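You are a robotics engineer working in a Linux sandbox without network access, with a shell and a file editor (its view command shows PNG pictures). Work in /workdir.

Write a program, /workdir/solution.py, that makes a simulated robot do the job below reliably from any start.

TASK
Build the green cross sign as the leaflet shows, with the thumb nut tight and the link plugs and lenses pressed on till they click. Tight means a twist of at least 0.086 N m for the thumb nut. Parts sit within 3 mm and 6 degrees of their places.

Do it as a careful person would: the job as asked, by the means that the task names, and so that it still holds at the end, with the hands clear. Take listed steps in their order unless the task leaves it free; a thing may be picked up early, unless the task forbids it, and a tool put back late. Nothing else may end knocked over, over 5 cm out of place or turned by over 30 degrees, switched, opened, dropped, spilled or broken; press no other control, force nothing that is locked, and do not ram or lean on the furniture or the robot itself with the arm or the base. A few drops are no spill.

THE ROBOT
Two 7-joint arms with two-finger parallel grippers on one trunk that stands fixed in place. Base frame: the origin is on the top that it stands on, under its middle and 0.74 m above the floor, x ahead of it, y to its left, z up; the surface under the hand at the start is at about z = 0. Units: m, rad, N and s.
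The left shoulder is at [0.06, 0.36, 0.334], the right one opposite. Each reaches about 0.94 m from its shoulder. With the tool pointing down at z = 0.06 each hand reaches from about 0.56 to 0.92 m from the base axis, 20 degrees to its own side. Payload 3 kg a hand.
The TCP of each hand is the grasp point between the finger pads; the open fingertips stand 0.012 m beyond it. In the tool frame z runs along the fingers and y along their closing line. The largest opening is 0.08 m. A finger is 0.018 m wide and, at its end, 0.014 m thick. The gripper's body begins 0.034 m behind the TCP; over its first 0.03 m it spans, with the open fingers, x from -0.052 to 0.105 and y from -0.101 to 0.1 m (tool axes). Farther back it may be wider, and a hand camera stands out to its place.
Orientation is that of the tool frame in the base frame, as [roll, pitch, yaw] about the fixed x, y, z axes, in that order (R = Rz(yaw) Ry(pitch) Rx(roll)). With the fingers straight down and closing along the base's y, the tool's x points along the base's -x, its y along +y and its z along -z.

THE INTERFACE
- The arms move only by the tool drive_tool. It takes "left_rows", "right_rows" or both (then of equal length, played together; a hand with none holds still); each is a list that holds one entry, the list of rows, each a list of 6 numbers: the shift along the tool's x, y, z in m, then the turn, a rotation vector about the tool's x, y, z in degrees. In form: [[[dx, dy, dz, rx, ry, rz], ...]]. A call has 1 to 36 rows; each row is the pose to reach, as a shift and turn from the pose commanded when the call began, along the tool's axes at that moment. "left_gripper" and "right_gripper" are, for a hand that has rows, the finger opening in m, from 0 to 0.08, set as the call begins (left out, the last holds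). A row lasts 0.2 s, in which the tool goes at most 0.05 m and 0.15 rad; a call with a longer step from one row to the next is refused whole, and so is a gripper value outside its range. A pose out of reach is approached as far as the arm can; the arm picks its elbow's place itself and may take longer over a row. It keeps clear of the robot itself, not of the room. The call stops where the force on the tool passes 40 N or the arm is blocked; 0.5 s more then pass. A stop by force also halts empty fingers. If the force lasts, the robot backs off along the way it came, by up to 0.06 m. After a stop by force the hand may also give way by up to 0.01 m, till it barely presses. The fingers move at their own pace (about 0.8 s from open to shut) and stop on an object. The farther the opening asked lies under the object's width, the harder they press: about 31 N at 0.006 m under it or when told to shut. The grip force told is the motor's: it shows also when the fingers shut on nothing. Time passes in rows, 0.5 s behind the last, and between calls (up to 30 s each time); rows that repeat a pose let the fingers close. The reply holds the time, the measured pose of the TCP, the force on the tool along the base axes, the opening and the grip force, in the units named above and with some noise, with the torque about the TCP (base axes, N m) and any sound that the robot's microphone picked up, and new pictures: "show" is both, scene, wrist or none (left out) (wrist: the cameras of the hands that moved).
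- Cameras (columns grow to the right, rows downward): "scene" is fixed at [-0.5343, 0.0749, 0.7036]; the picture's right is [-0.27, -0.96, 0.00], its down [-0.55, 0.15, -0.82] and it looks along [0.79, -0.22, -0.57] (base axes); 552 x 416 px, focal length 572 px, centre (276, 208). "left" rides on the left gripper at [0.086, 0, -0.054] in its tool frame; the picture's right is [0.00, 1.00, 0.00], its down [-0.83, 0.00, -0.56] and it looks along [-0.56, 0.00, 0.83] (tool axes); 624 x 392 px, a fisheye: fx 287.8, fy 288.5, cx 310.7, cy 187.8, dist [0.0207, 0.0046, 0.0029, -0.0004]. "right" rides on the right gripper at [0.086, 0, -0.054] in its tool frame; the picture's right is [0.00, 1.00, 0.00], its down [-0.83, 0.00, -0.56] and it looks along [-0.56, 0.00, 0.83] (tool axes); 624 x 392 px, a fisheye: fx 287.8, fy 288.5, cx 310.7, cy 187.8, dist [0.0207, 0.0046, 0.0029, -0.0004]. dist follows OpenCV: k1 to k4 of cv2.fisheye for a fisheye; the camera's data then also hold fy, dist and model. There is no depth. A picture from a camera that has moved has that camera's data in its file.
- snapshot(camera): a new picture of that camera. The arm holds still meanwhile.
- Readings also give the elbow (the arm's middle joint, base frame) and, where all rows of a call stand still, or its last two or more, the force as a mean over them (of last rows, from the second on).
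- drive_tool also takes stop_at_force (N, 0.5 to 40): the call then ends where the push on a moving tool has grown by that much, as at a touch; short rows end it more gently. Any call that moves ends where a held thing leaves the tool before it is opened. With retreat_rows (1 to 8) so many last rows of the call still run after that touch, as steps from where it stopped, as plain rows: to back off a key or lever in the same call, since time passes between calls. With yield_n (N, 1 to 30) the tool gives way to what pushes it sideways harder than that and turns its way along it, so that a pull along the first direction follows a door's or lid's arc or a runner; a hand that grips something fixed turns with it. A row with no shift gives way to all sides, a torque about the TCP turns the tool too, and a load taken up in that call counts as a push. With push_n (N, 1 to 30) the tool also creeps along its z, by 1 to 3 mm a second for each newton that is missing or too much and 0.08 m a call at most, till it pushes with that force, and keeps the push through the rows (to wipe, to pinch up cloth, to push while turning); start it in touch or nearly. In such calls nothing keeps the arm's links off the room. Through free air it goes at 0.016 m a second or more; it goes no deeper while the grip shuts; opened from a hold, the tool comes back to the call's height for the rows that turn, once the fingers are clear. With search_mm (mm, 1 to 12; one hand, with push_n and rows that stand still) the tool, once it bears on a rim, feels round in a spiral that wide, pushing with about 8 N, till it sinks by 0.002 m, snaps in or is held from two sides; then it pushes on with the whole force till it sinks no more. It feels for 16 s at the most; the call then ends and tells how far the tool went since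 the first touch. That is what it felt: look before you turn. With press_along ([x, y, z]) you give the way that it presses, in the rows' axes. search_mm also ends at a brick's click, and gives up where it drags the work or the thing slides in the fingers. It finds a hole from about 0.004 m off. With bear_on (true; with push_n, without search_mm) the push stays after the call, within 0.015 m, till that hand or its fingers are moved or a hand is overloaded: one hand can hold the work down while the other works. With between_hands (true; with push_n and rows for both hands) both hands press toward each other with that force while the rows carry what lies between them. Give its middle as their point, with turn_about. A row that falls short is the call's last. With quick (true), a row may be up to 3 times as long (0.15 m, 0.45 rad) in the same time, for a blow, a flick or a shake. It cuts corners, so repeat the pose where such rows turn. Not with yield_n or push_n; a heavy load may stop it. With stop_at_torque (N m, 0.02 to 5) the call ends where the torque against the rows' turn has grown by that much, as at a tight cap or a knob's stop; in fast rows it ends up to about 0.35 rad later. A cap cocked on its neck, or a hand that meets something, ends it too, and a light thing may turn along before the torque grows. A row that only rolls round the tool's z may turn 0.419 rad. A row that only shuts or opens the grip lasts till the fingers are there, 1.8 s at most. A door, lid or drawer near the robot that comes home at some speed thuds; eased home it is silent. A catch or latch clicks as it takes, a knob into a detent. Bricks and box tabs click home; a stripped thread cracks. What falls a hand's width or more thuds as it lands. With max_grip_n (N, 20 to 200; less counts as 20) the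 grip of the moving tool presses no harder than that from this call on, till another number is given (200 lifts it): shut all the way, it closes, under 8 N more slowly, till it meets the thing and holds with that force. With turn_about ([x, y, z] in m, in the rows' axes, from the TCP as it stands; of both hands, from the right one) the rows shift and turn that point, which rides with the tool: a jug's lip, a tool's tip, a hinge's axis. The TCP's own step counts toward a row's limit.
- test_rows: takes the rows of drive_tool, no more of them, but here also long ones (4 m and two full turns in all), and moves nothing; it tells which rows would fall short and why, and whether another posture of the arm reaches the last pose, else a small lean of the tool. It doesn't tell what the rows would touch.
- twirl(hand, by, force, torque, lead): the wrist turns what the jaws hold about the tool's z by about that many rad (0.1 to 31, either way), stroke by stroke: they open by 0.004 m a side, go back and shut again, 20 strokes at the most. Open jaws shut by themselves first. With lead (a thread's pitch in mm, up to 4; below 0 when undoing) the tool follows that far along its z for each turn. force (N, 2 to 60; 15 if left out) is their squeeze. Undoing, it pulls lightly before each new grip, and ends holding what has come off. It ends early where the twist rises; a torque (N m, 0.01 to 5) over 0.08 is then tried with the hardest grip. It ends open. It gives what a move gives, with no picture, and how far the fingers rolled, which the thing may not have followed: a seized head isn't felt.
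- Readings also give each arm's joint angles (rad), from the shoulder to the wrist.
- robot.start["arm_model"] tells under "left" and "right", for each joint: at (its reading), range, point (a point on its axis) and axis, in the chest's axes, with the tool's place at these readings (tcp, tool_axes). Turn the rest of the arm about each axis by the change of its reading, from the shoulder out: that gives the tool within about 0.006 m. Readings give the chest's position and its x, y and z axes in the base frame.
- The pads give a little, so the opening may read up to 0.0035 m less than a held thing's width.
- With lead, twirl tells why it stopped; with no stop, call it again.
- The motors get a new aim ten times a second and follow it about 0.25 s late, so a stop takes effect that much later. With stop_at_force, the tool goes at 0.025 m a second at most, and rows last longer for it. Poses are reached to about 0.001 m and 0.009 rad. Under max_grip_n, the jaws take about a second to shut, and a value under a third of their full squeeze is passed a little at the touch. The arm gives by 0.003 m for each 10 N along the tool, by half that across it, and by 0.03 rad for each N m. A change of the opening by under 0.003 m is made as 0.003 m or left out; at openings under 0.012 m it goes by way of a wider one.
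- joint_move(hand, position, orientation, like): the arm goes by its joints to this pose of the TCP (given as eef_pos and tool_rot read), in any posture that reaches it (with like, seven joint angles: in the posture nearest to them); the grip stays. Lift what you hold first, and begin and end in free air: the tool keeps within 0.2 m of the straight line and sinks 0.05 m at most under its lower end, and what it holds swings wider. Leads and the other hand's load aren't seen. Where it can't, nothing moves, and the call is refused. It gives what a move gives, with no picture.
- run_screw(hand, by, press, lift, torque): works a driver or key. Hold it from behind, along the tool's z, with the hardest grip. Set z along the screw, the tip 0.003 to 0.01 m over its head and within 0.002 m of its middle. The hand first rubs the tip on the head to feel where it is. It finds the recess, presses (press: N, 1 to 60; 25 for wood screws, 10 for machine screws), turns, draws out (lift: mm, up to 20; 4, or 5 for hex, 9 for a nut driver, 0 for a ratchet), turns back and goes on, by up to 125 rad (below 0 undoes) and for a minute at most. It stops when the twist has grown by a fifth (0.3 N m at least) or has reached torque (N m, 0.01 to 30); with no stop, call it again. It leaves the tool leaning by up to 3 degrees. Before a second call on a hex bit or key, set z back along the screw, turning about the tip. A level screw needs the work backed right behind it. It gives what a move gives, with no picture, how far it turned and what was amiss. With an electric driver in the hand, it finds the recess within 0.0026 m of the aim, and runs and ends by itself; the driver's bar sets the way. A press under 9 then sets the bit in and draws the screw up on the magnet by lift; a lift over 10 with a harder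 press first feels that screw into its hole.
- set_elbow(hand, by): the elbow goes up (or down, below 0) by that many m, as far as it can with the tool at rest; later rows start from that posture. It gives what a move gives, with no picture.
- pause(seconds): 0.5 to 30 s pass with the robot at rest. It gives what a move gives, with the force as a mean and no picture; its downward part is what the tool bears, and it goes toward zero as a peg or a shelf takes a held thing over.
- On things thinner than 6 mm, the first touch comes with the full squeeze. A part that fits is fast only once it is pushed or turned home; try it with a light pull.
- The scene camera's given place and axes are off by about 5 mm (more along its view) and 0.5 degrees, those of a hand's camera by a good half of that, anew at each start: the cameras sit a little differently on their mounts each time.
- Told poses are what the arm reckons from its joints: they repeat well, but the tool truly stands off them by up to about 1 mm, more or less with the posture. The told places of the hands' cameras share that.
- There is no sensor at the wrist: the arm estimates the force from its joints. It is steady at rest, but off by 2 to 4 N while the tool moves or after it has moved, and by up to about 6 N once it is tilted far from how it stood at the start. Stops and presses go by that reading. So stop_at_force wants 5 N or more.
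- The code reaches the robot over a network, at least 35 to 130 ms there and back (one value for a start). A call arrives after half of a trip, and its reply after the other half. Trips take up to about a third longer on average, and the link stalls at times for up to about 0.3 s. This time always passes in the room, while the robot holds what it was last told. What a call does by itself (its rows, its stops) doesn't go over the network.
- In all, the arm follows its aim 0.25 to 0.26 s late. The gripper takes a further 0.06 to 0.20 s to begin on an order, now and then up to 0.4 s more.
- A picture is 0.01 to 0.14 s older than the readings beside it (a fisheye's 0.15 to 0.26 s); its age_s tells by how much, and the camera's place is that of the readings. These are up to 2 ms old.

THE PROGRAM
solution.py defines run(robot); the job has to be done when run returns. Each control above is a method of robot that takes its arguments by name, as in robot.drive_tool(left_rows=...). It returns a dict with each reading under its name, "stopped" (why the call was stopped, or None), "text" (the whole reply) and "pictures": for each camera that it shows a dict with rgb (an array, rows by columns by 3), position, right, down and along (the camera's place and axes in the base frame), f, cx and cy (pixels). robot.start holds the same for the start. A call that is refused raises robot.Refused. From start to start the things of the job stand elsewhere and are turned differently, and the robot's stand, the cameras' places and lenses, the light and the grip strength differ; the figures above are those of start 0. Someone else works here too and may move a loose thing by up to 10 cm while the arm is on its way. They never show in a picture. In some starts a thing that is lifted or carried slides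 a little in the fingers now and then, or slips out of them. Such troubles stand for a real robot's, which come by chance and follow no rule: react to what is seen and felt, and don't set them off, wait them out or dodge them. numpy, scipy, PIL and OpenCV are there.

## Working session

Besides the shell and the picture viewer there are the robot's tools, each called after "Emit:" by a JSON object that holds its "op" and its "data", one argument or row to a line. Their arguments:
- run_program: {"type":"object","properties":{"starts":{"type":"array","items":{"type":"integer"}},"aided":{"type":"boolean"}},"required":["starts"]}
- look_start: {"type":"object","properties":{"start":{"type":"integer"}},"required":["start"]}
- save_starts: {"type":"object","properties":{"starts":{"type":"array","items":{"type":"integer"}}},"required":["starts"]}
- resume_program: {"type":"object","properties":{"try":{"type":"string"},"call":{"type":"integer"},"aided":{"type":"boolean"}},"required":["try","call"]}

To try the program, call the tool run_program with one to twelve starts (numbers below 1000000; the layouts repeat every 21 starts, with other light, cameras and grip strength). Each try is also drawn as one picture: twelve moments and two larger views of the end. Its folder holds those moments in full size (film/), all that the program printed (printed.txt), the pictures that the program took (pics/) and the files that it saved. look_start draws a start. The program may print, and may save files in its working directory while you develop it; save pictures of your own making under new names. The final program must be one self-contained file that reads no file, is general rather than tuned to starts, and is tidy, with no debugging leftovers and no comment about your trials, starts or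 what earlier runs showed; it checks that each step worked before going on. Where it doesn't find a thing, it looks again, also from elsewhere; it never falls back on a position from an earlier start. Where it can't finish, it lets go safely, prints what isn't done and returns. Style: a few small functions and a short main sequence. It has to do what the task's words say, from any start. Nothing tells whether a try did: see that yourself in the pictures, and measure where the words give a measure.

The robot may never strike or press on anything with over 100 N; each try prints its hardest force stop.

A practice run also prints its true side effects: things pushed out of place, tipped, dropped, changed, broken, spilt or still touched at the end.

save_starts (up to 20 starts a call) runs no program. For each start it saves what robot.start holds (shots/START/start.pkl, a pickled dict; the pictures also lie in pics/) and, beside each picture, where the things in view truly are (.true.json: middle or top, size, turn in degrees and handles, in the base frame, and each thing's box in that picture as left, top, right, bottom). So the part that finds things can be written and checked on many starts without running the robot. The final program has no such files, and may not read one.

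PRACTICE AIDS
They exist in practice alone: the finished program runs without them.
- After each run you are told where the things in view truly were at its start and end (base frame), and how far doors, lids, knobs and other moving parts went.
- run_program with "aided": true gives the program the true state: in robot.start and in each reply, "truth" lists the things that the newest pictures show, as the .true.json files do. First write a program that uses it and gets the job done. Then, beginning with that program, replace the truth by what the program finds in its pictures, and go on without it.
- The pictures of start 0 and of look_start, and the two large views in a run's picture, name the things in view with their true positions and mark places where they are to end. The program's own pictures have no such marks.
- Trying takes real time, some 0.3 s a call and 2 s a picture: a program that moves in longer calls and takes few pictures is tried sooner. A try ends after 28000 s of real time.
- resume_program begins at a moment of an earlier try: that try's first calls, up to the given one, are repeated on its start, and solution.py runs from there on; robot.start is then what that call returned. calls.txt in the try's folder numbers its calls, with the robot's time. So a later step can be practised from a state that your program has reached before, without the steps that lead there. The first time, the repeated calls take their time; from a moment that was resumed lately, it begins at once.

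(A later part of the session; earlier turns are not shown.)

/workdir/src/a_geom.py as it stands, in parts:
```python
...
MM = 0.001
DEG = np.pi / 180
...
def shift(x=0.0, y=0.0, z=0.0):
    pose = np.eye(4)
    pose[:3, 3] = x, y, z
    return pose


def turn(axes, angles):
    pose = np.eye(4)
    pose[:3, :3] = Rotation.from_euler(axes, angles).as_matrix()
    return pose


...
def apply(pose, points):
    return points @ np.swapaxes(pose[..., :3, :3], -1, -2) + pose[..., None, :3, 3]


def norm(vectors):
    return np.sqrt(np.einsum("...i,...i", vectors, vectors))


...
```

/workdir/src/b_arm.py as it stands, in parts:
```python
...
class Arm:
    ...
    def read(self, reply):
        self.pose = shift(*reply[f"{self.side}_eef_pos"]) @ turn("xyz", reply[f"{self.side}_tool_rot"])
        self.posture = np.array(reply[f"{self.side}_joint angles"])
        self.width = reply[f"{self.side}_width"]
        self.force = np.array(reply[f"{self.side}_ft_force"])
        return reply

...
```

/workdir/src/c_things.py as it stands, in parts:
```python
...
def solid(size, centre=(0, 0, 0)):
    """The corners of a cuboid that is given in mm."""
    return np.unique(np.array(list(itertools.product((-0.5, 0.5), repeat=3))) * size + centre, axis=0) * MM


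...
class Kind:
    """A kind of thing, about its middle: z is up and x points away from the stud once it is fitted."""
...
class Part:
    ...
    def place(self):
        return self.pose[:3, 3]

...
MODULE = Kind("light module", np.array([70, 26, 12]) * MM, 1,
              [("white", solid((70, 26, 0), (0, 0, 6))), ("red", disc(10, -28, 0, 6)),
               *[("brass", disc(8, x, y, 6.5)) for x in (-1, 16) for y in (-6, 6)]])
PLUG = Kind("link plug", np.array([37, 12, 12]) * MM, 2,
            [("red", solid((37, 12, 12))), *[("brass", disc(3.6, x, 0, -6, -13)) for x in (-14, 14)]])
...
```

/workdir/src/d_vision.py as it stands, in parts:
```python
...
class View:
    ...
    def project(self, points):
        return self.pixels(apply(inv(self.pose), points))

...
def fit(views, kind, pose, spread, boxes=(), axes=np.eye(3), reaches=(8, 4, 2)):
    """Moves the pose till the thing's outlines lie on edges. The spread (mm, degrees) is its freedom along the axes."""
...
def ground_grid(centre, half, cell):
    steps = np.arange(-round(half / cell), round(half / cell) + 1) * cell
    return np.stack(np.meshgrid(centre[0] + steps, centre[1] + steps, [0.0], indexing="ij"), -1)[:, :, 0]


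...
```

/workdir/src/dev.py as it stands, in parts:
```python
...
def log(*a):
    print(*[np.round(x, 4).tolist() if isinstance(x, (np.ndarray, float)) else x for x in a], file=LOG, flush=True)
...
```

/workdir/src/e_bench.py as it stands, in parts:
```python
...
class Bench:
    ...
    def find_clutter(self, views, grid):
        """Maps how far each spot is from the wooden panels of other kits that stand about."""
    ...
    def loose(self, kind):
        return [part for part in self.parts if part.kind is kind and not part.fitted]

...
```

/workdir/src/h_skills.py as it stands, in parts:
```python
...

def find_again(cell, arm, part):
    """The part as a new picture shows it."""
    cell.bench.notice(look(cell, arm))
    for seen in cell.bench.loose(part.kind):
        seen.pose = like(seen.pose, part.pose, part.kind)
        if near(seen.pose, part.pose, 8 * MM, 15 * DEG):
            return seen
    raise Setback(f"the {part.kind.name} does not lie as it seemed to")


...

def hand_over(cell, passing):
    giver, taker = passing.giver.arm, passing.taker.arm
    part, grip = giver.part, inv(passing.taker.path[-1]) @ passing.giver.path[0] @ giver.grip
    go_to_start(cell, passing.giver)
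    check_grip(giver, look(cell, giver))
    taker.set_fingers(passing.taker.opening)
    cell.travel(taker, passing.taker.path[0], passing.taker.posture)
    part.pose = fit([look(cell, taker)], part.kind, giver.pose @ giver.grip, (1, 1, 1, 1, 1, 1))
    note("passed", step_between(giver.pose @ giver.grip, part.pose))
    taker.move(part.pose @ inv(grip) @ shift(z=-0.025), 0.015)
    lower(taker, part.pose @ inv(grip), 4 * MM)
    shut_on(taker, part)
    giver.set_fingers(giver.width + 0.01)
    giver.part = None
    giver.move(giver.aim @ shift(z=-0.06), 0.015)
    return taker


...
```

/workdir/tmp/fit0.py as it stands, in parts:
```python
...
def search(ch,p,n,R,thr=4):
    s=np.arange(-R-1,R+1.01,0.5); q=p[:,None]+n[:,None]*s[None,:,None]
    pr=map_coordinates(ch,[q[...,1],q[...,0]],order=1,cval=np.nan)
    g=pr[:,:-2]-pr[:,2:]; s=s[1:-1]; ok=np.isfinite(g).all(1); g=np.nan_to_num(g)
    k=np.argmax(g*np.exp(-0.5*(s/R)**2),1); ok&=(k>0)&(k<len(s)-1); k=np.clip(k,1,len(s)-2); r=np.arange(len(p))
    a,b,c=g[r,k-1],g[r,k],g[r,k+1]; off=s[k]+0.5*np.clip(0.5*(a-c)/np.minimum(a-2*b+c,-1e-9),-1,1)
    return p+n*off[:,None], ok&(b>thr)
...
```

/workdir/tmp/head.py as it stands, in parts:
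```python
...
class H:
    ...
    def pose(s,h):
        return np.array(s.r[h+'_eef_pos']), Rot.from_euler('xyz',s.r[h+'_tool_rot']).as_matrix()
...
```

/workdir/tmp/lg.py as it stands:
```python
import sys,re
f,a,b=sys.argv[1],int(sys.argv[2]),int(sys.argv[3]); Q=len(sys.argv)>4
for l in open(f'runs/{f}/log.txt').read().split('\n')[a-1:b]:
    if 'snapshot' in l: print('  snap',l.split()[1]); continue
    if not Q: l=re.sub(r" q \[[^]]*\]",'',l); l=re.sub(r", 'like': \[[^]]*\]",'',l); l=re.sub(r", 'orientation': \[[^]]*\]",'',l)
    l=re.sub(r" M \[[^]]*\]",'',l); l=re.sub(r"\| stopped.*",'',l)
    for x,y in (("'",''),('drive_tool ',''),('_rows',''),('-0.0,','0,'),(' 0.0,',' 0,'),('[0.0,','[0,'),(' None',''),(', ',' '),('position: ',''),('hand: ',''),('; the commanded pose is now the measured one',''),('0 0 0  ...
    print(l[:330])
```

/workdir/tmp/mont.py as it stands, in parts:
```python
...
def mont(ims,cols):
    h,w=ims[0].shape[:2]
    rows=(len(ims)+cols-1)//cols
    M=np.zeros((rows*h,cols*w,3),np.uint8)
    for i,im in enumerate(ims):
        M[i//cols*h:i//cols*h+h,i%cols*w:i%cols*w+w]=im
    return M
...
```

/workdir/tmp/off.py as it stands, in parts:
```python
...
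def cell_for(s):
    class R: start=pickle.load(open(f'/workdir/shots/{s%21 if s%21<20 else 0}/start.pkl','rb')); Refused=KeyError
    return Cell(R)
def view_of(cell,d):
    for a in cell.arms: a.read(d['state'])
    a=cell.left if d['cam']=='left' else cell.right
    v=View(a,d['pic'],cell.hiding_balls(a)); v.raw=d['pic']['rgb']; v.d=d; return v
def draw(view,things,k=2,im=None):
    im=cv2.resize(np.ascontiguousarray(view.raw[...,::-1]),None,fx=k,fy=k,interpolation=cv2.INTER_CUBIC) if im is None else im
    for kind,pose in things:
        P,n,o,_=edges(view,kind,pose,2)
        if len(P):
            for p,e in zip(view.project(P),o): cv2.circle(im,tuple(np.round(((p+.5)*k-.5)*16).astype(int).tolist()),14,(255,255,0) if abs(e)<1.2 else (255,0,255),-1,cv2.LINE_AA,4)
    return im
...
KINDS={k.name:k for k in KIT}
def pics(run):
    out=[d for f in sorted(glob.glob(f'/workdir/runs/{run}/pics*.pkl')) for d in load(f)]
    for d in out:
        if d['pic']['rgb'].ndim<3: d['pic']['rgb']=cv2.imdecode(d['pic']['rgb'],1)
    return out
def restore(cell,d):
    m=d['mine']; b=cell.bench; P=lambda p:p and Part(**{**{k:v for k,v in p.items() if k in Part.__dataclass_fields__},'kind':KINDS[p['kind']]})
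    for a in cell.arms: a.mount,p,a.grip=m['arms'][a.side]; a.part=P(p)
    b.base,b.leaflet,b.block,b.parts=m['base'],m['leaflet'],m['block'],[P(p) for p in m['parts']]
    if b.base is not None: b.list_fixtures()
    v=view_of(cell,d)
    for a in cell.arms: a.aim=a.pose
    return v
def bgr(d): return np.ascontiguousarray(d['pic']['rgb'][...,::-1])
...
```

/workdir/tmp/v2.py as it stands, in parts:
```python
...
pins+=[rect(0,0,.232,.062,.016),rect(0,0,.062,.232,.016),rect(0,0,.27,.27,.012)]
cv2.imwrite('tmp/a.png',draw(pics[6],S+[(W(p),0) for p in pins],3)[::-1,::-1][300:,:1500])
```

```bash
cd /workdir && cat > tmp/sm.py <<'E'
import sys,re
for f in sys.argv[1:]:
    print('=====',f,end=''); prev=None
    for i,l in enumerate(open(f'runs/{f}/log.txt').read().split('\n'),1):
        if l.startswith('>>'):
            l=re.sub(r'-?0\.0\b','0',l[3:]).replace(', ',' ')
            for a,b in (('driver block','dri'),('thumb nut','nut'),('light module','mod'),('link plug','plug'),('square lens','squ'),('long lens','lon'),('does not lie as it seemed to','differs')): l=l.replace(a,b)
            if l==prev: print('+',end=''); continue
            prev=l
            if l.startswith('seen'): print(f'\n{i}:',l.split()[1],end=' ')
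            elif l.startswith('SETBACK'): print(f'\n{i}: !!'+l[8:],end=' ')
            else: print(re.sub(r' \[([\d.]+) -?[\d.]+ [\d.]+\]$',r'\1',re.sub(r'^grip \w+ ','g',l)),end=' ')
        elif 'heard' in l: print('<'+re.search(r'heard: ([^|]*)',l)[1]+'>',end=' ')
        elif 'twist at' in l: print('<tight>',end=' ')
        elif 'REFUSED' in l: print('<ref>',end=' ')
        elif l.startswith('Traceback'): print('\nCRASH',open(f'runs/{f}/log.txt').read()[-700:])
    print()
E
python3 tmp/sm.py 015_start0 015_start1 015_start10
```

```text
===== 015_start0
41: dri g[-0.1 0 0.2 0 1.1 0]0.49 short 0.0004 seated [0 0.4 1.9 -0.6 2.7 0.1]0.76 
68: nut g[-0.3 0 -0.1 0 1.2 0]0.66 short 0.0114 searched [2.2 0.2 -6.4 0.3 0.1 1.8] <tight> seated [-0.3 0.5 0.3 0.1 -0.1 0.2]0.9 
107: mod 
126: mod g[-4.1 0 3.1 0 -2.4 0]0.52 short 0.0061 searched [-2.6 -0.1 3.3 -0.3 -2.2 0.8] seated [1.4 0.5 1.1 -0.1 0.5 -0.6]0.87 
158: !!the mod differs 
163: mod g[-1.1 0 1.4 0 -1.9 0]0.46 short 0.0075 searched [1.6 0.4 1.9 0 1.1 0.5] seated [-1.9 0.1 0.2 0.4 0 -0.6]0.81 
188: !!no mod is within reach ++++++
200: plug 
201: !!there is less room round the plug than it seemed 
206: plug 
225: !!the plug differs +++
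249: plug g[-3.9 0 2.7 0 4.8 0]0.7 passed [0 0 0 0 0 0] <ref> <ref> <ref> <ref> g[-0.1 0 0.8 0 -1.1 0]0.37 short 0.0102 searched [-0.4 0.3 -4.8 0.2 0.2 0.3] <snap > pushed [0.1 0.4 -3.4 0.2 0 0.2] seated [-0.9 0.1 -2.0 -0.1 0.7 -0.3]0.92 
308: plug 
328: plug <ref> g[-3.4 0 3.3 0 4.8 0]0.69 passed [0 -1.4 0 -0.1 0 -0.1] g[1.4 0 1.7 0 -2.2 0]0.35 short 0.0029 pushed [-0.4 -0.7 -1.6 0.1 0.7 0.3] 
366: !!the right hand did not get to [ 0.34 -0.15  0.07] 
372: plug <ref> g[-1.9 0 2.3 0 6.1 0]0.67 passed [0 0 0 0 0 0] g[0 0 0.9 0 7.8 0]0.39 short 0.0105 searched [2.4 0.2 -3.2 0.5 0.9 -0.1] pushed [1.1 0.8 0.1 0.2 1.2 -0.5] 
413: !!the left hand did not get to [ 0.34 -0.19  0.07] 
414: !!no plug is within reach 
420: squ 
439: squ g[-0.1 0 -0.1 0 -0.1 0]0.49 short 0.0014 <snap > pushed [0.6 -0.2 0.1 0.2 0 0] 
459: !!the left hand did not get to [ 0.36 -0.17  0.12] 
465: !!the lon differs 
472: lon <ref> <ref> g[0.2 0 0.3 0 -0.1 0]0.88 short 0.0015 <snap > pushed [0.9 -0.8 0 0 -0.1 0.1] 
498: !!the right hand did not get to [ 0.41 -0.12  0.11] 
506: lon g[-0.2 0 -1.1 0 1.2 0]0.51 short 0.0045 <snap > searched [0 0.1 -1.3 0.1 1.5 -0.9] pushed [-0.1 0.1 -1.1 0.1 1.4 -0.9] 
528: !!the left hand did not get to [ 0.31 -0.12  0.11] 
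534: lon 
555: lon g[0.6 0 0.1 0 1.4 0]0.54 short 0.0025 <snap > pushed [0.5 0 -0.8 -0.1 0.5 0.1] 
575: !!the left hand did not get to [ 0.31 -0.22  0.11] <ref> 
583: lon g[0.1 0 0.9 0 -1.2 0]0.8 short 0.0013 pushed [0.5 -1.2 0.8 -0.1 0.3 0] 
604: !!the right hand did not get to [ 0.43 -0.24  0.11] 
===== 015_start1
43: dri g[0.1 0 0.3 0 -0.1 0]0.65 short 0.0003 seated [-0.3 -0.9 0.5 2.1 0.2 -0.3]0.75 
74: nut g[0.4 0 -0.1 0 -0.2 0]0.88 short 0.0109 searched [1.0 -0.1 -6.0 -0.2 -0.3 0] <tight> seated [0.6 1.0 0.7 -1.4 0.3 0]0.86 
109: mod g[1.4 0 -0.7 0 -0.4 0]0.62 short 0.0098 searched [2.5 -0.4 -0.9 -0.1 0 -0.3] seated [0.9 0.4 0.4 -0.2 0.9 0.2]0.82 
139: mod g[4.0 0 -2.4 0 0.3 0]0.43 short 0.0113 searched [-1.4 3.0 -10.9 0.1 -0.3 0.8] seated [-1.1 -1.1 -0.9 -0.7 -3.4 -1.6]0.1 
170: mod g[1.4 0 -0.3 0 -0.8 0]0.7 short 0.0088 searched [1.8 -0.3 0.4 -0.2 -0.5 -0.2] seated [1.0 0.2 0.3 -0.2 0.7 0.1]0.88 
200: mod 
220: !!the mod differs 
221: !!no mod is within reach +++++
232: plug <ref> g[-2.3 0 2.3 0 5.3 0]0.83 passed [-0.1 1.2 -0.1 -0.1 0 0.4] <ref> g[0.3 0 1.6 0 6.2 0]0.59 short 0.0058 searched [0.5 -0.2 -2.2 0 0.8 0.3] pushed [1.2 0 -0.5 -0.1 1.5 0.1] <snap> 
274: !!the right hand did not get to [ 0.38 -0.15  0.07] 
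281: plug 
300: plug g[-2.9 0 2.7 0 4.2 0]0.83 passed [-0.1 0 0.1 0 0 0] g[-0.8 0 3.8 0 6.4 0]0.53 short 0.0088 searched [0 0.5 -0.8 0.1 1.3 0] pushed [-0.7 -0.1 1.2 0.1 1.7 0] 
338: !!the right hand did not get to [ 0.34 -0.15  0.07] 
344: plug g[-0.2 0 0.5 0 5.2 0]0.76 short 0.006 searched [0.9 -0.2 -1.1 -0.2 0.7 0.7] <snap> pushed [1.1 -0.6 1.0 -0.1 1.4 0.6] 
367: !!the right hand did not get to [ 0.38 -0.19  0.07] <ref> <ref> <ref> <ref> 
380: plug 
399: !!the plug differs +
413: plug <ref> <ref> <ref> g[-1.8 0 1.4 0 4.5 0]0.78 passed [0 0 0 0 0 0] g[0.5 0 2.3 0 4.9 0]0.62 short 0.0066 searched [1.4 7.4 -6.4 0.4 0.3 -2.3] pushed [1.9 6.3 -4.3 0.5 -0.1 -2.4] 
459: !!the left hand did not get to [ 0.34 -0.19  0.07] 
465: squ <ref> <ref> g[0.2 0 0.3 0 -0.3 0]0.78 short 0.0278 searched [3.6 2.7 -17.5 -1.8 -0.3 -2.4] pushed [3.7 2.8 -4.8 -0.8 0.3 -2.3] 
493: !!the right hand did not get to [ 0.36 -0.17  0.12] 
499: lon g[-0.1 0 0.1 0 -0.1 0]0.86 short 0.001 <snap> pushed [0.6 -0.1 0 -0.1 -0.2 0.1] 
520: !!the right hand did not get to [ 0.41 -0.12  0.11] 
526: lon g[0.8 0 -0.2 0 -0.7 0]0.87 short 0.0017 <snap> pushed [0.9 0.1 -0.1 0.2 0 0] 
546: !!the right hand did not get to [ 0.41 -0.22  0.11] 
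552: !!the lon differs +
562: lon 
565: !!the fingers met something on their way to the lon 
572: lon 
575: !!the fingers met something on their way to the lon 
582: lon 
585: !!the fingers met something on their way to the lon 
593: !!the lon differs 
598: lon 
601: !!the fingers met something on their way to the lon 
608: lon 
610: !!the right hand did not get to [ 0.61 -0.33  0.05] 
616: !!the lon differs 
===== 015_start10
42: dri <ref> <ref> g[-0.6 0 1.0 0 -0.2 0]0.52 short 0.0006 seated [0.2 1.0 0.2 -2.7 0.6 -0.7]0.71 
68: !!no nut is within reach ++++
79: mod g[-1.5 0 1.7 0 -1.6 0]0.55 short 0.0006 seated [1.8 0.5 1.5 0.3 0.6 -0.1]0.84 
107: !!the mod differs 
113: mod g[-3.6 0 1.9 0 -1.7 0]0.43 short 0.0071 searched [-2.5 0.3 1.9 -0.1 -0.7 -0.1] seated [0.4 0.1 0.5 -0.5 0 0.1]0.85 
142: mod g[-2.7 0 4.0 0 -1.3 0]0.57 short 0.0074 searched [-1.8 -0.3 2.2 0.1 -0.5 -0.4] seated [1.4 1.0 0.8 -0.2 -0.3 0.3]0.89 
172: mod g[-1.0 0 1.2 0 -1.4 0]0.52 short 0.0067 searched [0.4 -0.8 1.3 0 -1.5 -0.3] seated [2.3 1.1 1.4 -0.1 0.1 0.1]0.89 
202: plug g[-2.9 0 2.5 0 5.0 0]0.74 passed [0.2 0 -0.1 0 0 0] <ref> g[2.9 0 0.1 0 -8.7 0]0.42 short 0.0073 searched [0.6 0.1 -6.8 0.4 0.3 0.7] pushed [1.2 -0.6 -5.9 0.1 -0.2 0.6] 
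242: !!the right hand did not get to [ 0.38 -0.15  0.07] 
248: plug 
268: plug <ref> <ref> g[-5.4 0 2.8 0 5.4 0]0.83 passed [-0.2 0 0.1 0 0 0] g[0.7 0 0.9 0 -1.4 0]0.33 short 0.0063 searched [-1.1 0.4 -2.2 0.1 0.8 -0.9] pushed [-1.1 0.6 -1.8 0.2 0.7 -1.1] 
311: !!the left hand did not get to [ 0.34 -0.15  0.07] <ref> <ref> <ref> <ref> 
325: !!the plug differs +<ref> <ref> <ref> <ref> <ref> 
345: plug <ref> g[-2.0 0 4.6 0 4.3 0]0.66 passed [0 0 0 0 0 0] g[-1.2 0 0.5 0 4.7 0]0.46 short 0.0085 searched [1.1 1.0 -0.8 1.0 0.6 -0.9] <snap> pushed [0.8 -0.8 1.0 1.3 1.0 -0.7] 
386: !!the left hand did not get to [ 0.34 -0.19  0.07] 
395: plug 
415: !!the plug differs +++
446: squ g[-0.2 0 0.3 0 -0.2 0]0.57 short 0.0012 <snap> pushed [0.5 -0.5 0.1 0.1 0.3 0.1] 
468: !!the right hand did not get to [ 0.36 -0.17  0.12] 
475: lon g[0.3 0 -1.2 0 1.6 0]0.55 short 0.0025 <snap> pushed [0.7 0.2 -0.9 0.2 0.4 -0.2] 
495: !!the left hand did not get to [ 0.41 -0.12  0.11] <ref> <ref> <ref> 
503: !!the left hand did not get to [ 0.28 -0.37  0.12] <ref> +<ref> +<ref> +<ref> +<ref> +<ref> +<ref> +<ref> +<ref> +
```

```bash
cd /workdir && python3 tmp/lg.py 015_start1 514 522; python3 tmp/lg.py 015_start1 560 567;  python3 tmp/lg.py 015_start10 498 504 q; cat > tmp/t.py <<'E'
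from off import *
ims=[]
for s in (0,1,10):
    D=pics(f'015_start{s}'); c=cell_for(s); n={}
    for d in D:
        if d['tag'][-1] in('look',) or 1:
            a=d['mine']['arms'][d['cam']]
            if a[1] and a[1]['kind'] in('light module','link plug') and 'pick_up' not in d['tag']:
                key=a[1]['kind'],'hand_over' in d['tag']; n[key]=n.get(key,0)+1
                if n[key]>(1 if key[1] else 2): continue
                v=restore(c,d); arm=v.arm
                im=draw(v,[(arm.part.kind,arm.pose@arm.grip)],3)[3*190:3*360,3*250:3*375]
                cv2.putText(im,f"{s}:{d['n']}",(3,15),0,.5,(255,255,255)); ims.append(im)
cv2.imwrite('tmp/a.png',mont(ims,5))
E
python3 tmp/t.py
```

```text
# 440 946.9 {right: [0.0001 0 0.045 0 0 0 31] stop_at_force: 7} -> [0.4085 -0.1228 0.054] F [1.1 2.1 2.9] w 0.0534 41.0 stopped in row 31 (right hand): the force on the tool changed by as much as was asked; the commanded pose now lies on the rows line as far along as the tool got stopped in row 31 (right hand): the force on the 
>> short 0.001
# 441 949.4 {right: [still 10] push_n: 30} -> [0.4088 -0.1223 0.053] F [-3.3 -3.1 29.0] w 0.0534 40.7 heard: snap
>> pushed [0.6 -0.1 0 -0.1 -0.2 0.1]
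# 442 951.3 {right: [still 1] right_gripper: 0.06} -> [0.4088 -0.1224 0.053] F [1.4 1.7 2.2] w 0.0604 0.0 
# 443 952.6 {right: [-0.001 0.0002 -0.0569 0.0568 0.0575 -0.1338 4]} -> [0.4081 -0.1241 0.1009] F [1.1 1.3 0.2] w 0.0604 0.0 
>> SETBACK the right hand did not get to [ 0.41 -0.12  0.11]
# 444 953.9 {right: [still 1] right_gripper: 0.068} -> [0.4079 -0.1237 0.1013] F [1.4 1.3 0.2] w 0.0684 0.0 
# 445 955.8 joint_move {right [0.485 -0.132 0.164]} -> [0.4847 -0.1312 0.1641] F [1.0 2.3 2.0] w 0.0684 0.0 
# 476 1001.8 {right: [still 1]} -> [0.6319 -0.3055 0.1232] F [2.1 2.2 1.5] w 0.0684 0.1 
  snap 477
>> seen long lens [0.1 0 0 0 0 0.0] 0.7486
# 478 1003.3 {right: [-0.0001 0 0.03 0 0 -0.0355 3]} -> [0.6319 -0.3053 0.0933] F [2.4 0.8 3.0] w 0.0684 0.0 
# 479 1006.8 {right: [0 0 0.057 0 0 0 15] stop_at_force: 7} -> [0.6322 -0.3057 0.0492] F [3.1 0.5 2.8] w 0.0684 0.0 stopped in row 15 (right hand): the force on the tool changed by as much as was asked; the commanded pose now lies on the rows line as far along as the tool got stopped in row 15 (right hand): the force on the tool
>> SETBACK the fingers met something on their way to the long lens
# 480 1007.8 {right: [still 1] right_gripper: 0.076} -> [0.6322 -0.3061 0.0496] F [1.4 1.0 3.8] w 0.0764 0.0 
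# 481 1008.9 {right: [-0.0001 -0.0009 -0.0504 -0.5157 0.2865 -0.0023 3]} -> [0.6325 -0.3059 0.099] F [1.6 0.3 3.0] w 0.0764 0.1 
# 427 718.9 joint_move {left [0.351 -0.258 0.103] orientation: [3.059 -0.137 -0.111] like: [0.94 0.662 0.213 1.783 -0.362 0.591 -1.869]} -> [0.3507 -0.2576 0.1029] F [0.3 1.2 -0.7] w 0.0685 0.1 q [0.96 0.66 0.192 1.785 -0.337 0.588 -1.887] 
# 428 joint_move {left [0.276 -0.374 0.124] orientation: [-3.142 -0.349 -0.932] like: [0.991 0.835 0.367 1.514 -0.689 0.585 -2.338]} REFUSED it found no way there; nothing moved
# 429 720.0 joint_move {left [0.313 -0.319 0.111] orientation: [3.075 -0.24 -0.53] like: [0.976 0.747 0.28 1.649 -0.513 0.587 -2.113]} -> [0.3133 -0.3191 0.1116] F [0.1 0.7 1.0] w 0.0685 0.0 q [0.983 0.747 0.272 1.648 -0.506 0.59 -2.117] 
# 430 joint_move {left [0.276 -0.374 0.124] orientation: [-3.142 -0.349 -0.932] like: [0.991 0.835 0.367 1.514 -0.689 0.585 -2.338]} REFUSED it found no way there; nothing moved
# 431 721.4 {left: [-0.0014 0.0671 -0.0091 -2.9417 5.4278 22.2457 4]} -> [0.2856 -0.3602 0.1199] F [-0.2 0.8 0.2] w 0.0685 0.0 q [1.019 0.803 0.305 1.553 -0.602 0.574 -2.299] left hand out of reach approached as far as the arm can: row 4 (row 4: the arm would meet the other arm; short by 0.017 m and 0.105 rad)
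>> SETBACK the left hand did not get to [ 0.28 -0.37  0.12]
# 432 722.6 {left: [still 1] left_gripper: 0.068} -> [0.2855 -0.3602 0.1199] F [-0.1 0.7 0.2] w 0.0685 0.0 q [1.019 0.803 0.305 1.552 -0.6 0.574 -2.299] 
```

View /workdir/tmp/a.png

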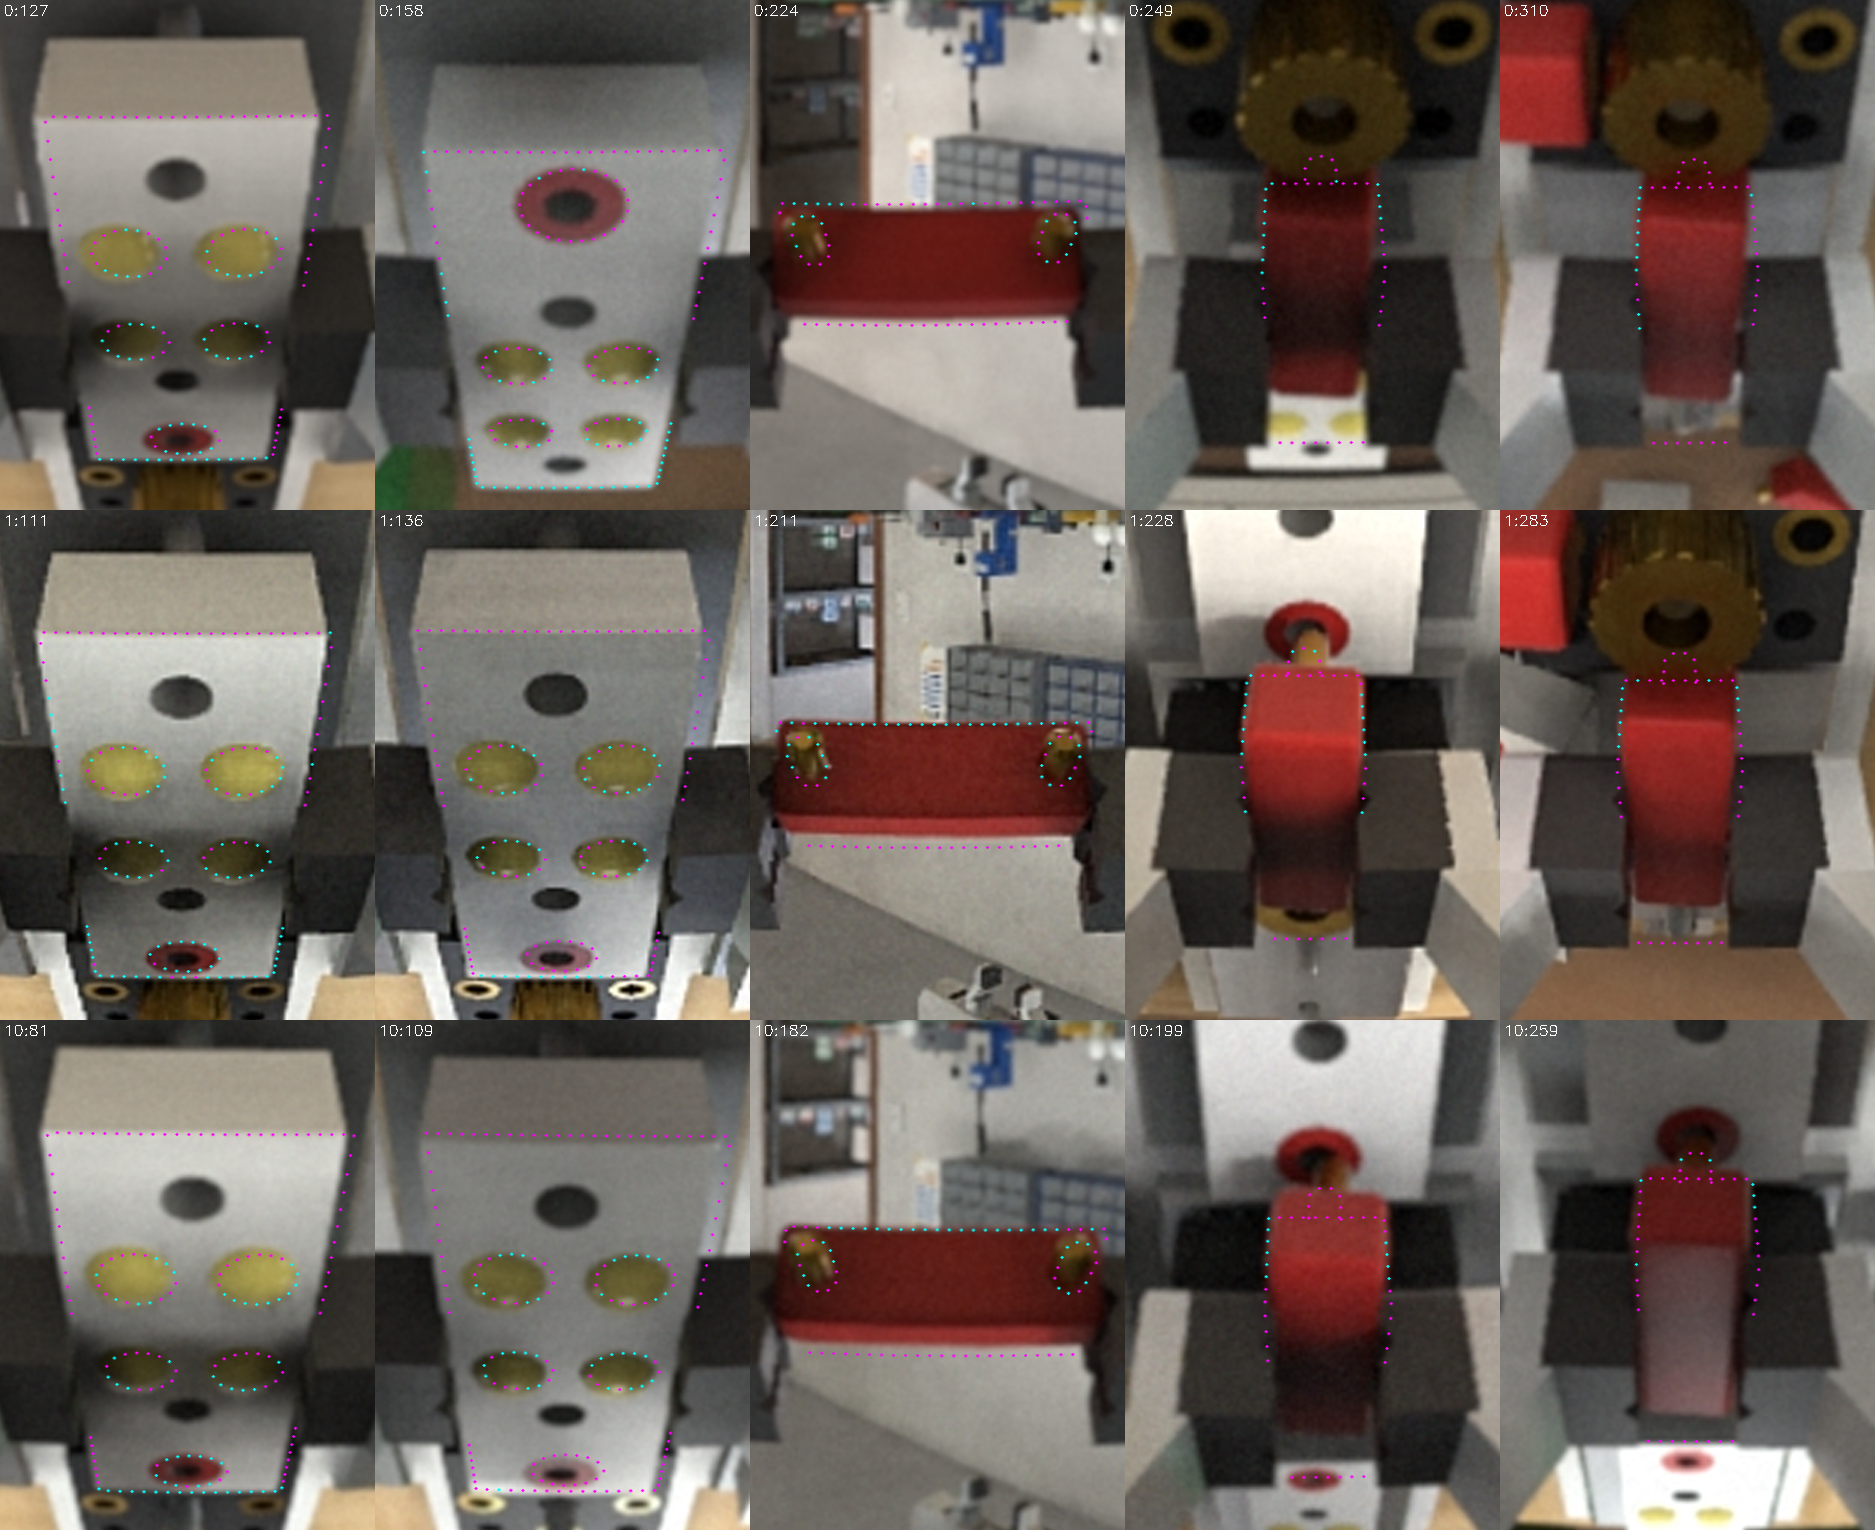

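```bash
cd /workdir && cat > tmp/track.py <<'E'
from off import *
for run in sys.argv[1:]:
    D=pics(run); prev=[]; pd=None; print('==',run)
    for d in D:
        now=[p for p in d['mine']['parts'] if not p['fitted']]
        key=lambda p:f"{p['kind'].split()[-1][:3]}({p['pose'][0,3]*1e3:.0f},{p['pose'][1,3]*1e3:.0f}){p['match']:.2f}"
        has=lambda p,L:any(q['kind']==p['kind'] and norm(q['pose'][:3,3]-p['pose'][:3,3])<.008 for q in L)
        held=[a[1] for a in d['mine']['arms'].values() if a[1]]
        gone=[key(p) for p in prev if not has(p,now+held)]; new=[key(p) for p in now if not has(p,prev) and np.isfinite(p['seen_from'])]
        if gone or new: print(pd['n'],'-',*gone,'+',*new)
        prev=now; pd=d
E
python3 tmp/track.py 015_start0 015_start1 015_start10
```

```text
== 015_start0
36 - + len(572,-344)0.83 len(725,-233)0.81 len(553,-221)0.77 nut(49,-100)0.74 mod(210,-3)0.73 mod(108,-244)0.71 plu(318,174)0.71 len(434,-349)0.70 plu(278,3)0.65 plu(254,-39)0.62 plu(196,-68)0.59 mod(156,187)0.56 blo(141,-143)0.56 len(329,-404)0.52 mod(-127,-824)0.46
63 - mod(210,-3)0.73 +
115 - plu(318,174)0.71 +
171 - + mod(207,-2)0.86
264 - + mod(296,95)0.80
359 - mod(-127,-824)0.46 +
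377 - + plu(340,-193)0.63 plu(340,-147)0.53
398 - plu(340,-193)0.63 +
455 - plu(340,-147)0.53 +
== 015_start1
36 - + len(610,-329)0.82 mod(214,-37)0.81 plu(169,71)0.80 plu(102,92)0.79 len(436,-491)0.78 mod(262,6)0.77 nut(361,30)0.75 mod(295,75)0.75 len(585,-235)0.73 plu(88,-42)0.72 len(373,-433)0.72 plu(103,-152)0.70 len(485,-318)0.69 blo(325,192)0.64 mod(111,171)0.48 mod(-132,-818)0.47 mod(428,21)0.44
42 - mod(428,21)0.44 +
194 - mod(358,-56)0.84 + mod(374,-82)0.67 mod(430,16)0.46
== 015_start10
36 - + len(610,-298)0.81 mod(249,-15)0.80 len(526,-379)0.78 plu(403,202)0.73 nut(144,-293)0.73 mod(178,-27)0.73 len(532,-253)0.72 plu(160,208)0.71 blo(101,-115)0.69 plu(223,201)0.68 mod(136,-163)0.66 len(283,-383)0.66 plu(167,-89)0.65 mod(280,51)0.62 len(435,-336)0.52 mod(-125,-819)0.47
93 - mod(186,-39)0.55 + mod(175,-26)0.85
```

```bash
cd /workdir && cat > tmp/t.py <<'E'
from off import *
def rect(v,pose,z,hx,hy,res=.0001):
    U,V=np.meshgrid(np.arange(-hx,hx,res),-np.arange(-hy,hy,res)); P=apply(pose,np.stack([U,V,U*0+z],-1))
    im=cv2.remap(bgr(v.d),v.project(P).astype(np.float32),None,cv2.INTER_CUBIC)
    for i in range(-8,9):
        for j in range(-4,5): cv2.circle(im,(round((hx+i*.005)/res),round((hy+j*.005)/res)),1,(255,0,255) if i or j else (255,255,0),-1)
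    return im
ims=[];pl=[]
for s in (1,10,0):
    D=pics(f'015_start{s}'); c=cell_for(s); k=0;m=0
    for d in D:
        a=d['mine']['arms'][d['cam']]
        if a[1] and a[1]['kind']=='light module' and 'pick_up' in d['tag'] and k<1:
            v=restore(c,d); K=Kind('m',MODULE.size,1,MODULE.shapes[:1])
            p=fit([v],K,v.arm.pose@v.arm.grip,(1,1,.01,.01,.01,1),axes=v.arm.pose[:3,:3]); ims.append(rect(v,p,.006,.039,.016,.000125)); k+=1
        if 'find_again' in d['tag'] and m<4:
            v=restore(c,d); tip=(v.arm.pose@shift(z=.06))[:3,3]
            for p in c.bench.loose(PLUG):
                if norm(p.place-tip)<.03 and (m<1 or p.place[2]>.012):
                    x,y=(v.project(p.place[None])[0]*4).astype(int); im=draw(v,[(PLUG,p.pose)],4)[y-156:y+156,x-234:x+234]; cv2.putText(im,f"{s}:{d['n']}",(3,15),0,.5,(255,255,255)); pl.append(im); m+=1
print([t for t in D[20]['truth'] if 'plug' in t['name']][:1])
cv2.imwrite('tmp/a.png',np.vstack([mont(ims,3),mont(pl,4)]))
E
python3 tmp/t.py
```

```text
[{'name': 'link plug', 'centre': [0.258, -0.042, 0.006], 'size': [0.037, 0.012, 0.019], 'yaw': -135.0, 'tilt': 90, 'foot_top_z': [0.0, 0.012]}]
```

View /workdir/tmp/a.png

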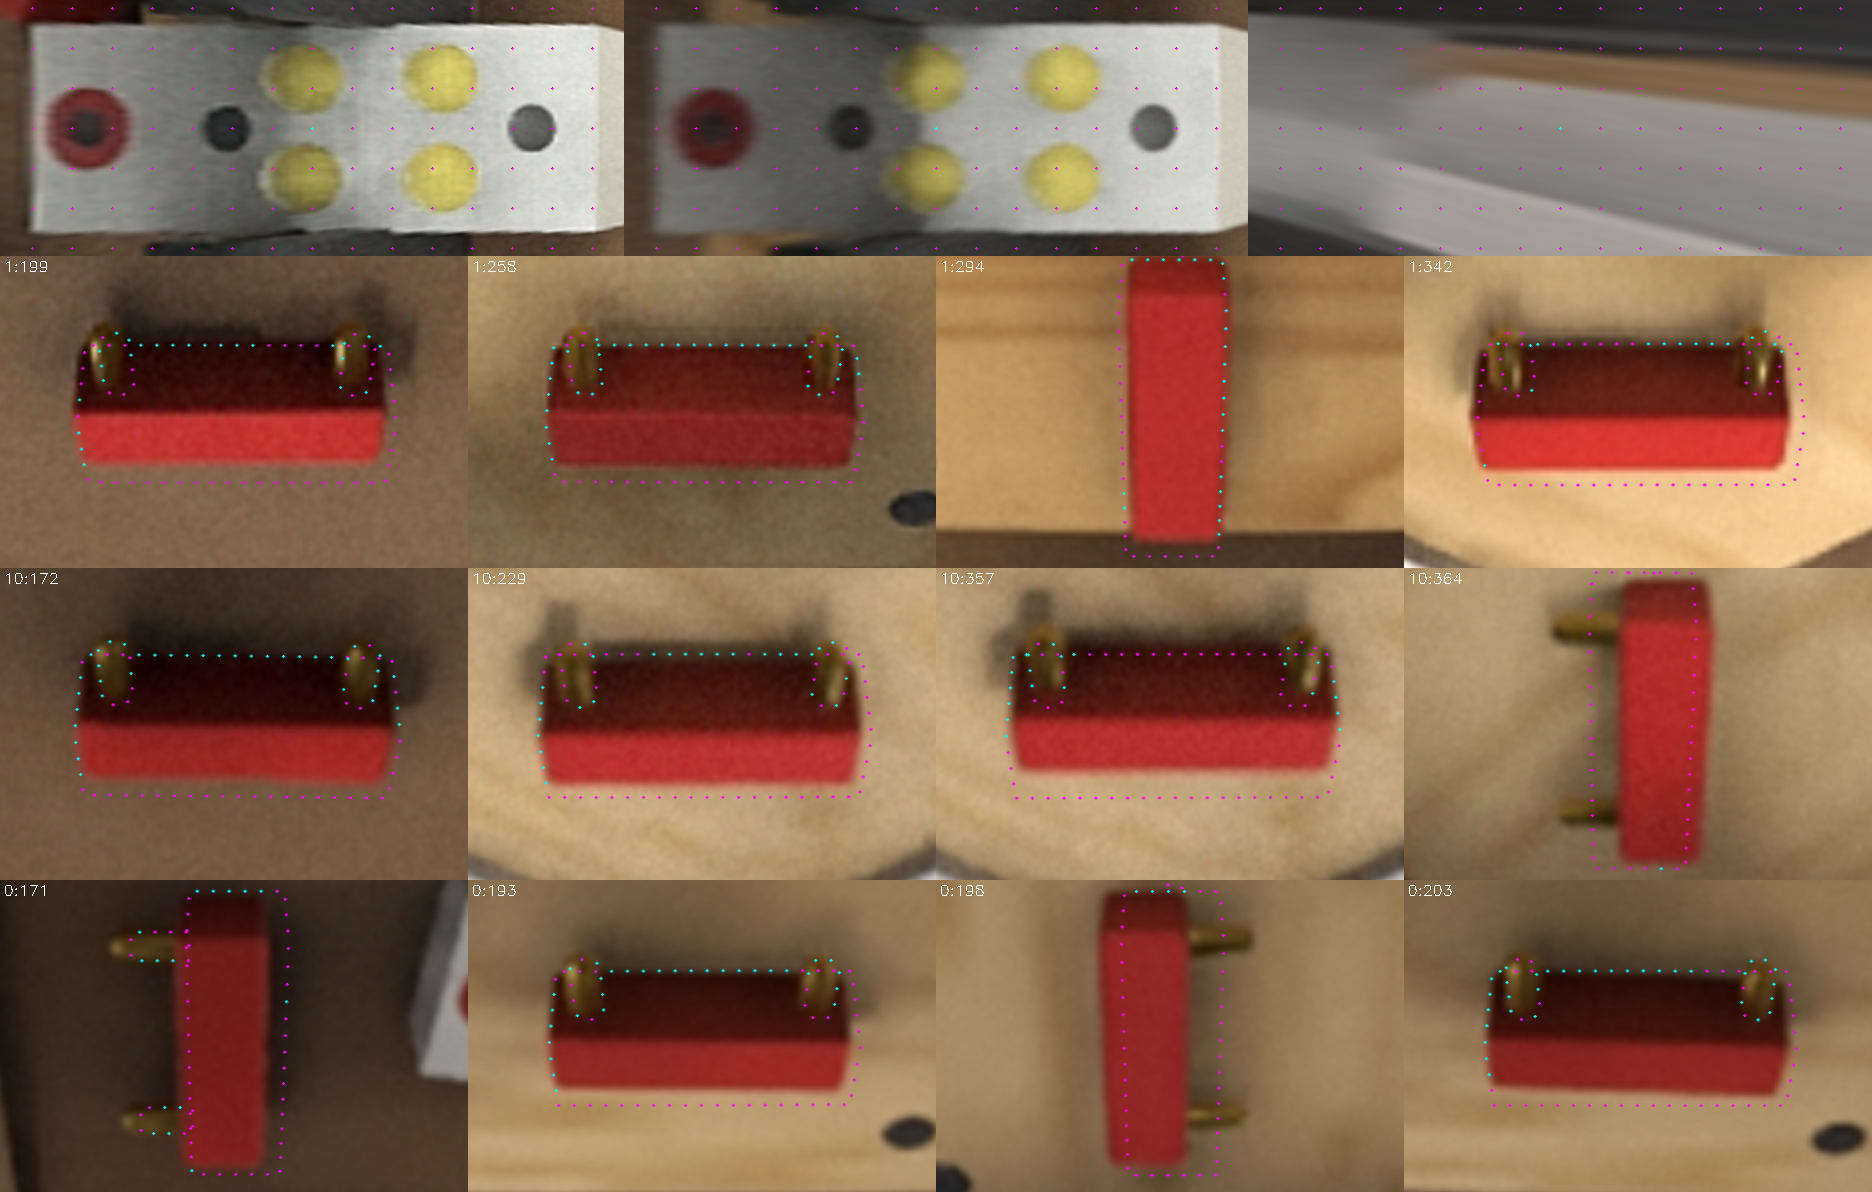

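```bash
cd /workdir && cat > tmp/t.py <<'E'
from off import *
for s in (0,1,10):
    D=pics(f'015_start{s}')
    print({(tuple(t['centre']),t['tilt'],tuple(t['foot_top_z'])) for d in D for t in d['truth'] if 'plug' in t['name'] and t['centre'][2]<.04 and t['tilt']<60 and t['centre'][2]>.01})
print({(t['name'],tuple(t['centre']),tuple(t['size']),t['yaw'],tuple(t['foot_top_z'])) for d in D for t in d['truth'] if t['name'] not in KINDS and 'centre' in t and norm(np.array(t['centre'][:2])-(.5,-.4))<.33})
D=pics('015_start1'); c=cell_for(1); d=[d for d in D if d['n']==477][0]; v=restore(c,d)
V=[view_of(c,x) for x in D[:11]]; b=c.bench; b.find_clutter(V,ground_grid((0.42, -0.22), 0.54, 3 * MM))
m=cv2.cvtColor((np.clip(b.clutter[1]/.02,0,1)*255).astype(np.uint8),cv2.COLOR_GRAY2BGR)
for t in D[2]['truth']:
    if 'size' in t and 'centre' in t:
        P=apply(shift(*t['centre'])@turn('z',t['yaw']*DEG),solid(np.array(t['size'])/MM))[:,:2]; cv2.polylines(m,[cv2.convexHull(((P-b.clutter[0])/.003).round().astype(int)[:,::-1].copy())],True,(0,0,255))
m=cv2.resize(m[::-1,::-1][40:236,49:361],(624,392),interpolation=cv2.INTER_NEAREST)
cv2.imwrite('tmp/a.png',mont([bgr(D[2]),bgr(D[3]),bgr(d),m],2))
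E
python3 tmp/t.py
```

```text
{((0.337, -0.152, 0.034), 10, (0.021, 0.046)), ((0.337, -0.152, 0.034), 10, (0.021, 0.047)), ((0.378, -0.152, 0.036), 1, (0.026, 0.045)), ((0.337, -0.194, 0.034), 10, (0.021, 0.046))}
{((0.378, -0.153, 0.036), 2, (0.026, 0.047)), ((0.168, 0.071, 0.014), 0, (0.004, 0.023)), ((0.378, -0.152, 0.036), 2, (0.026, 0.047)), ((0.377, -0.193, 0.036), 2, (0.026, 0.046)), ((0.337, -0.152, 0.034), 10, (0.022, 0.046)), ((0.378, -0.193, 0.036), 1, (0.026, 0.046)), ((0.334, -0.157, 0.034), 11, (0.021, 0.047)), ((0.34, -0.15, 0.034), 10, (0.021, 0.047)), ((0.337, -0.152, 0.034), 10, (0.021, 0.046))}
{((0.338, -0.152, 0.038), 7, (0.026, 0.049)), ((0.337, -0.152, 0.038), 7, (0.026, 0.049)), ((0.378, -0.152, 0.038), 3, (0.028, 0.049)), ((0.337, -0.193, 0.036), 0, (0.026, 0.045))}
{('side panel', (0.61, -0.418, 0.046), (0.23, 0.011, 0.074), -135.0, (0.009, 0.084)), ('label clip', (0.543, -0.567, 0.014), (0.05, 0.014, 0.027), -45.0, (0.0, 0.027))}
```

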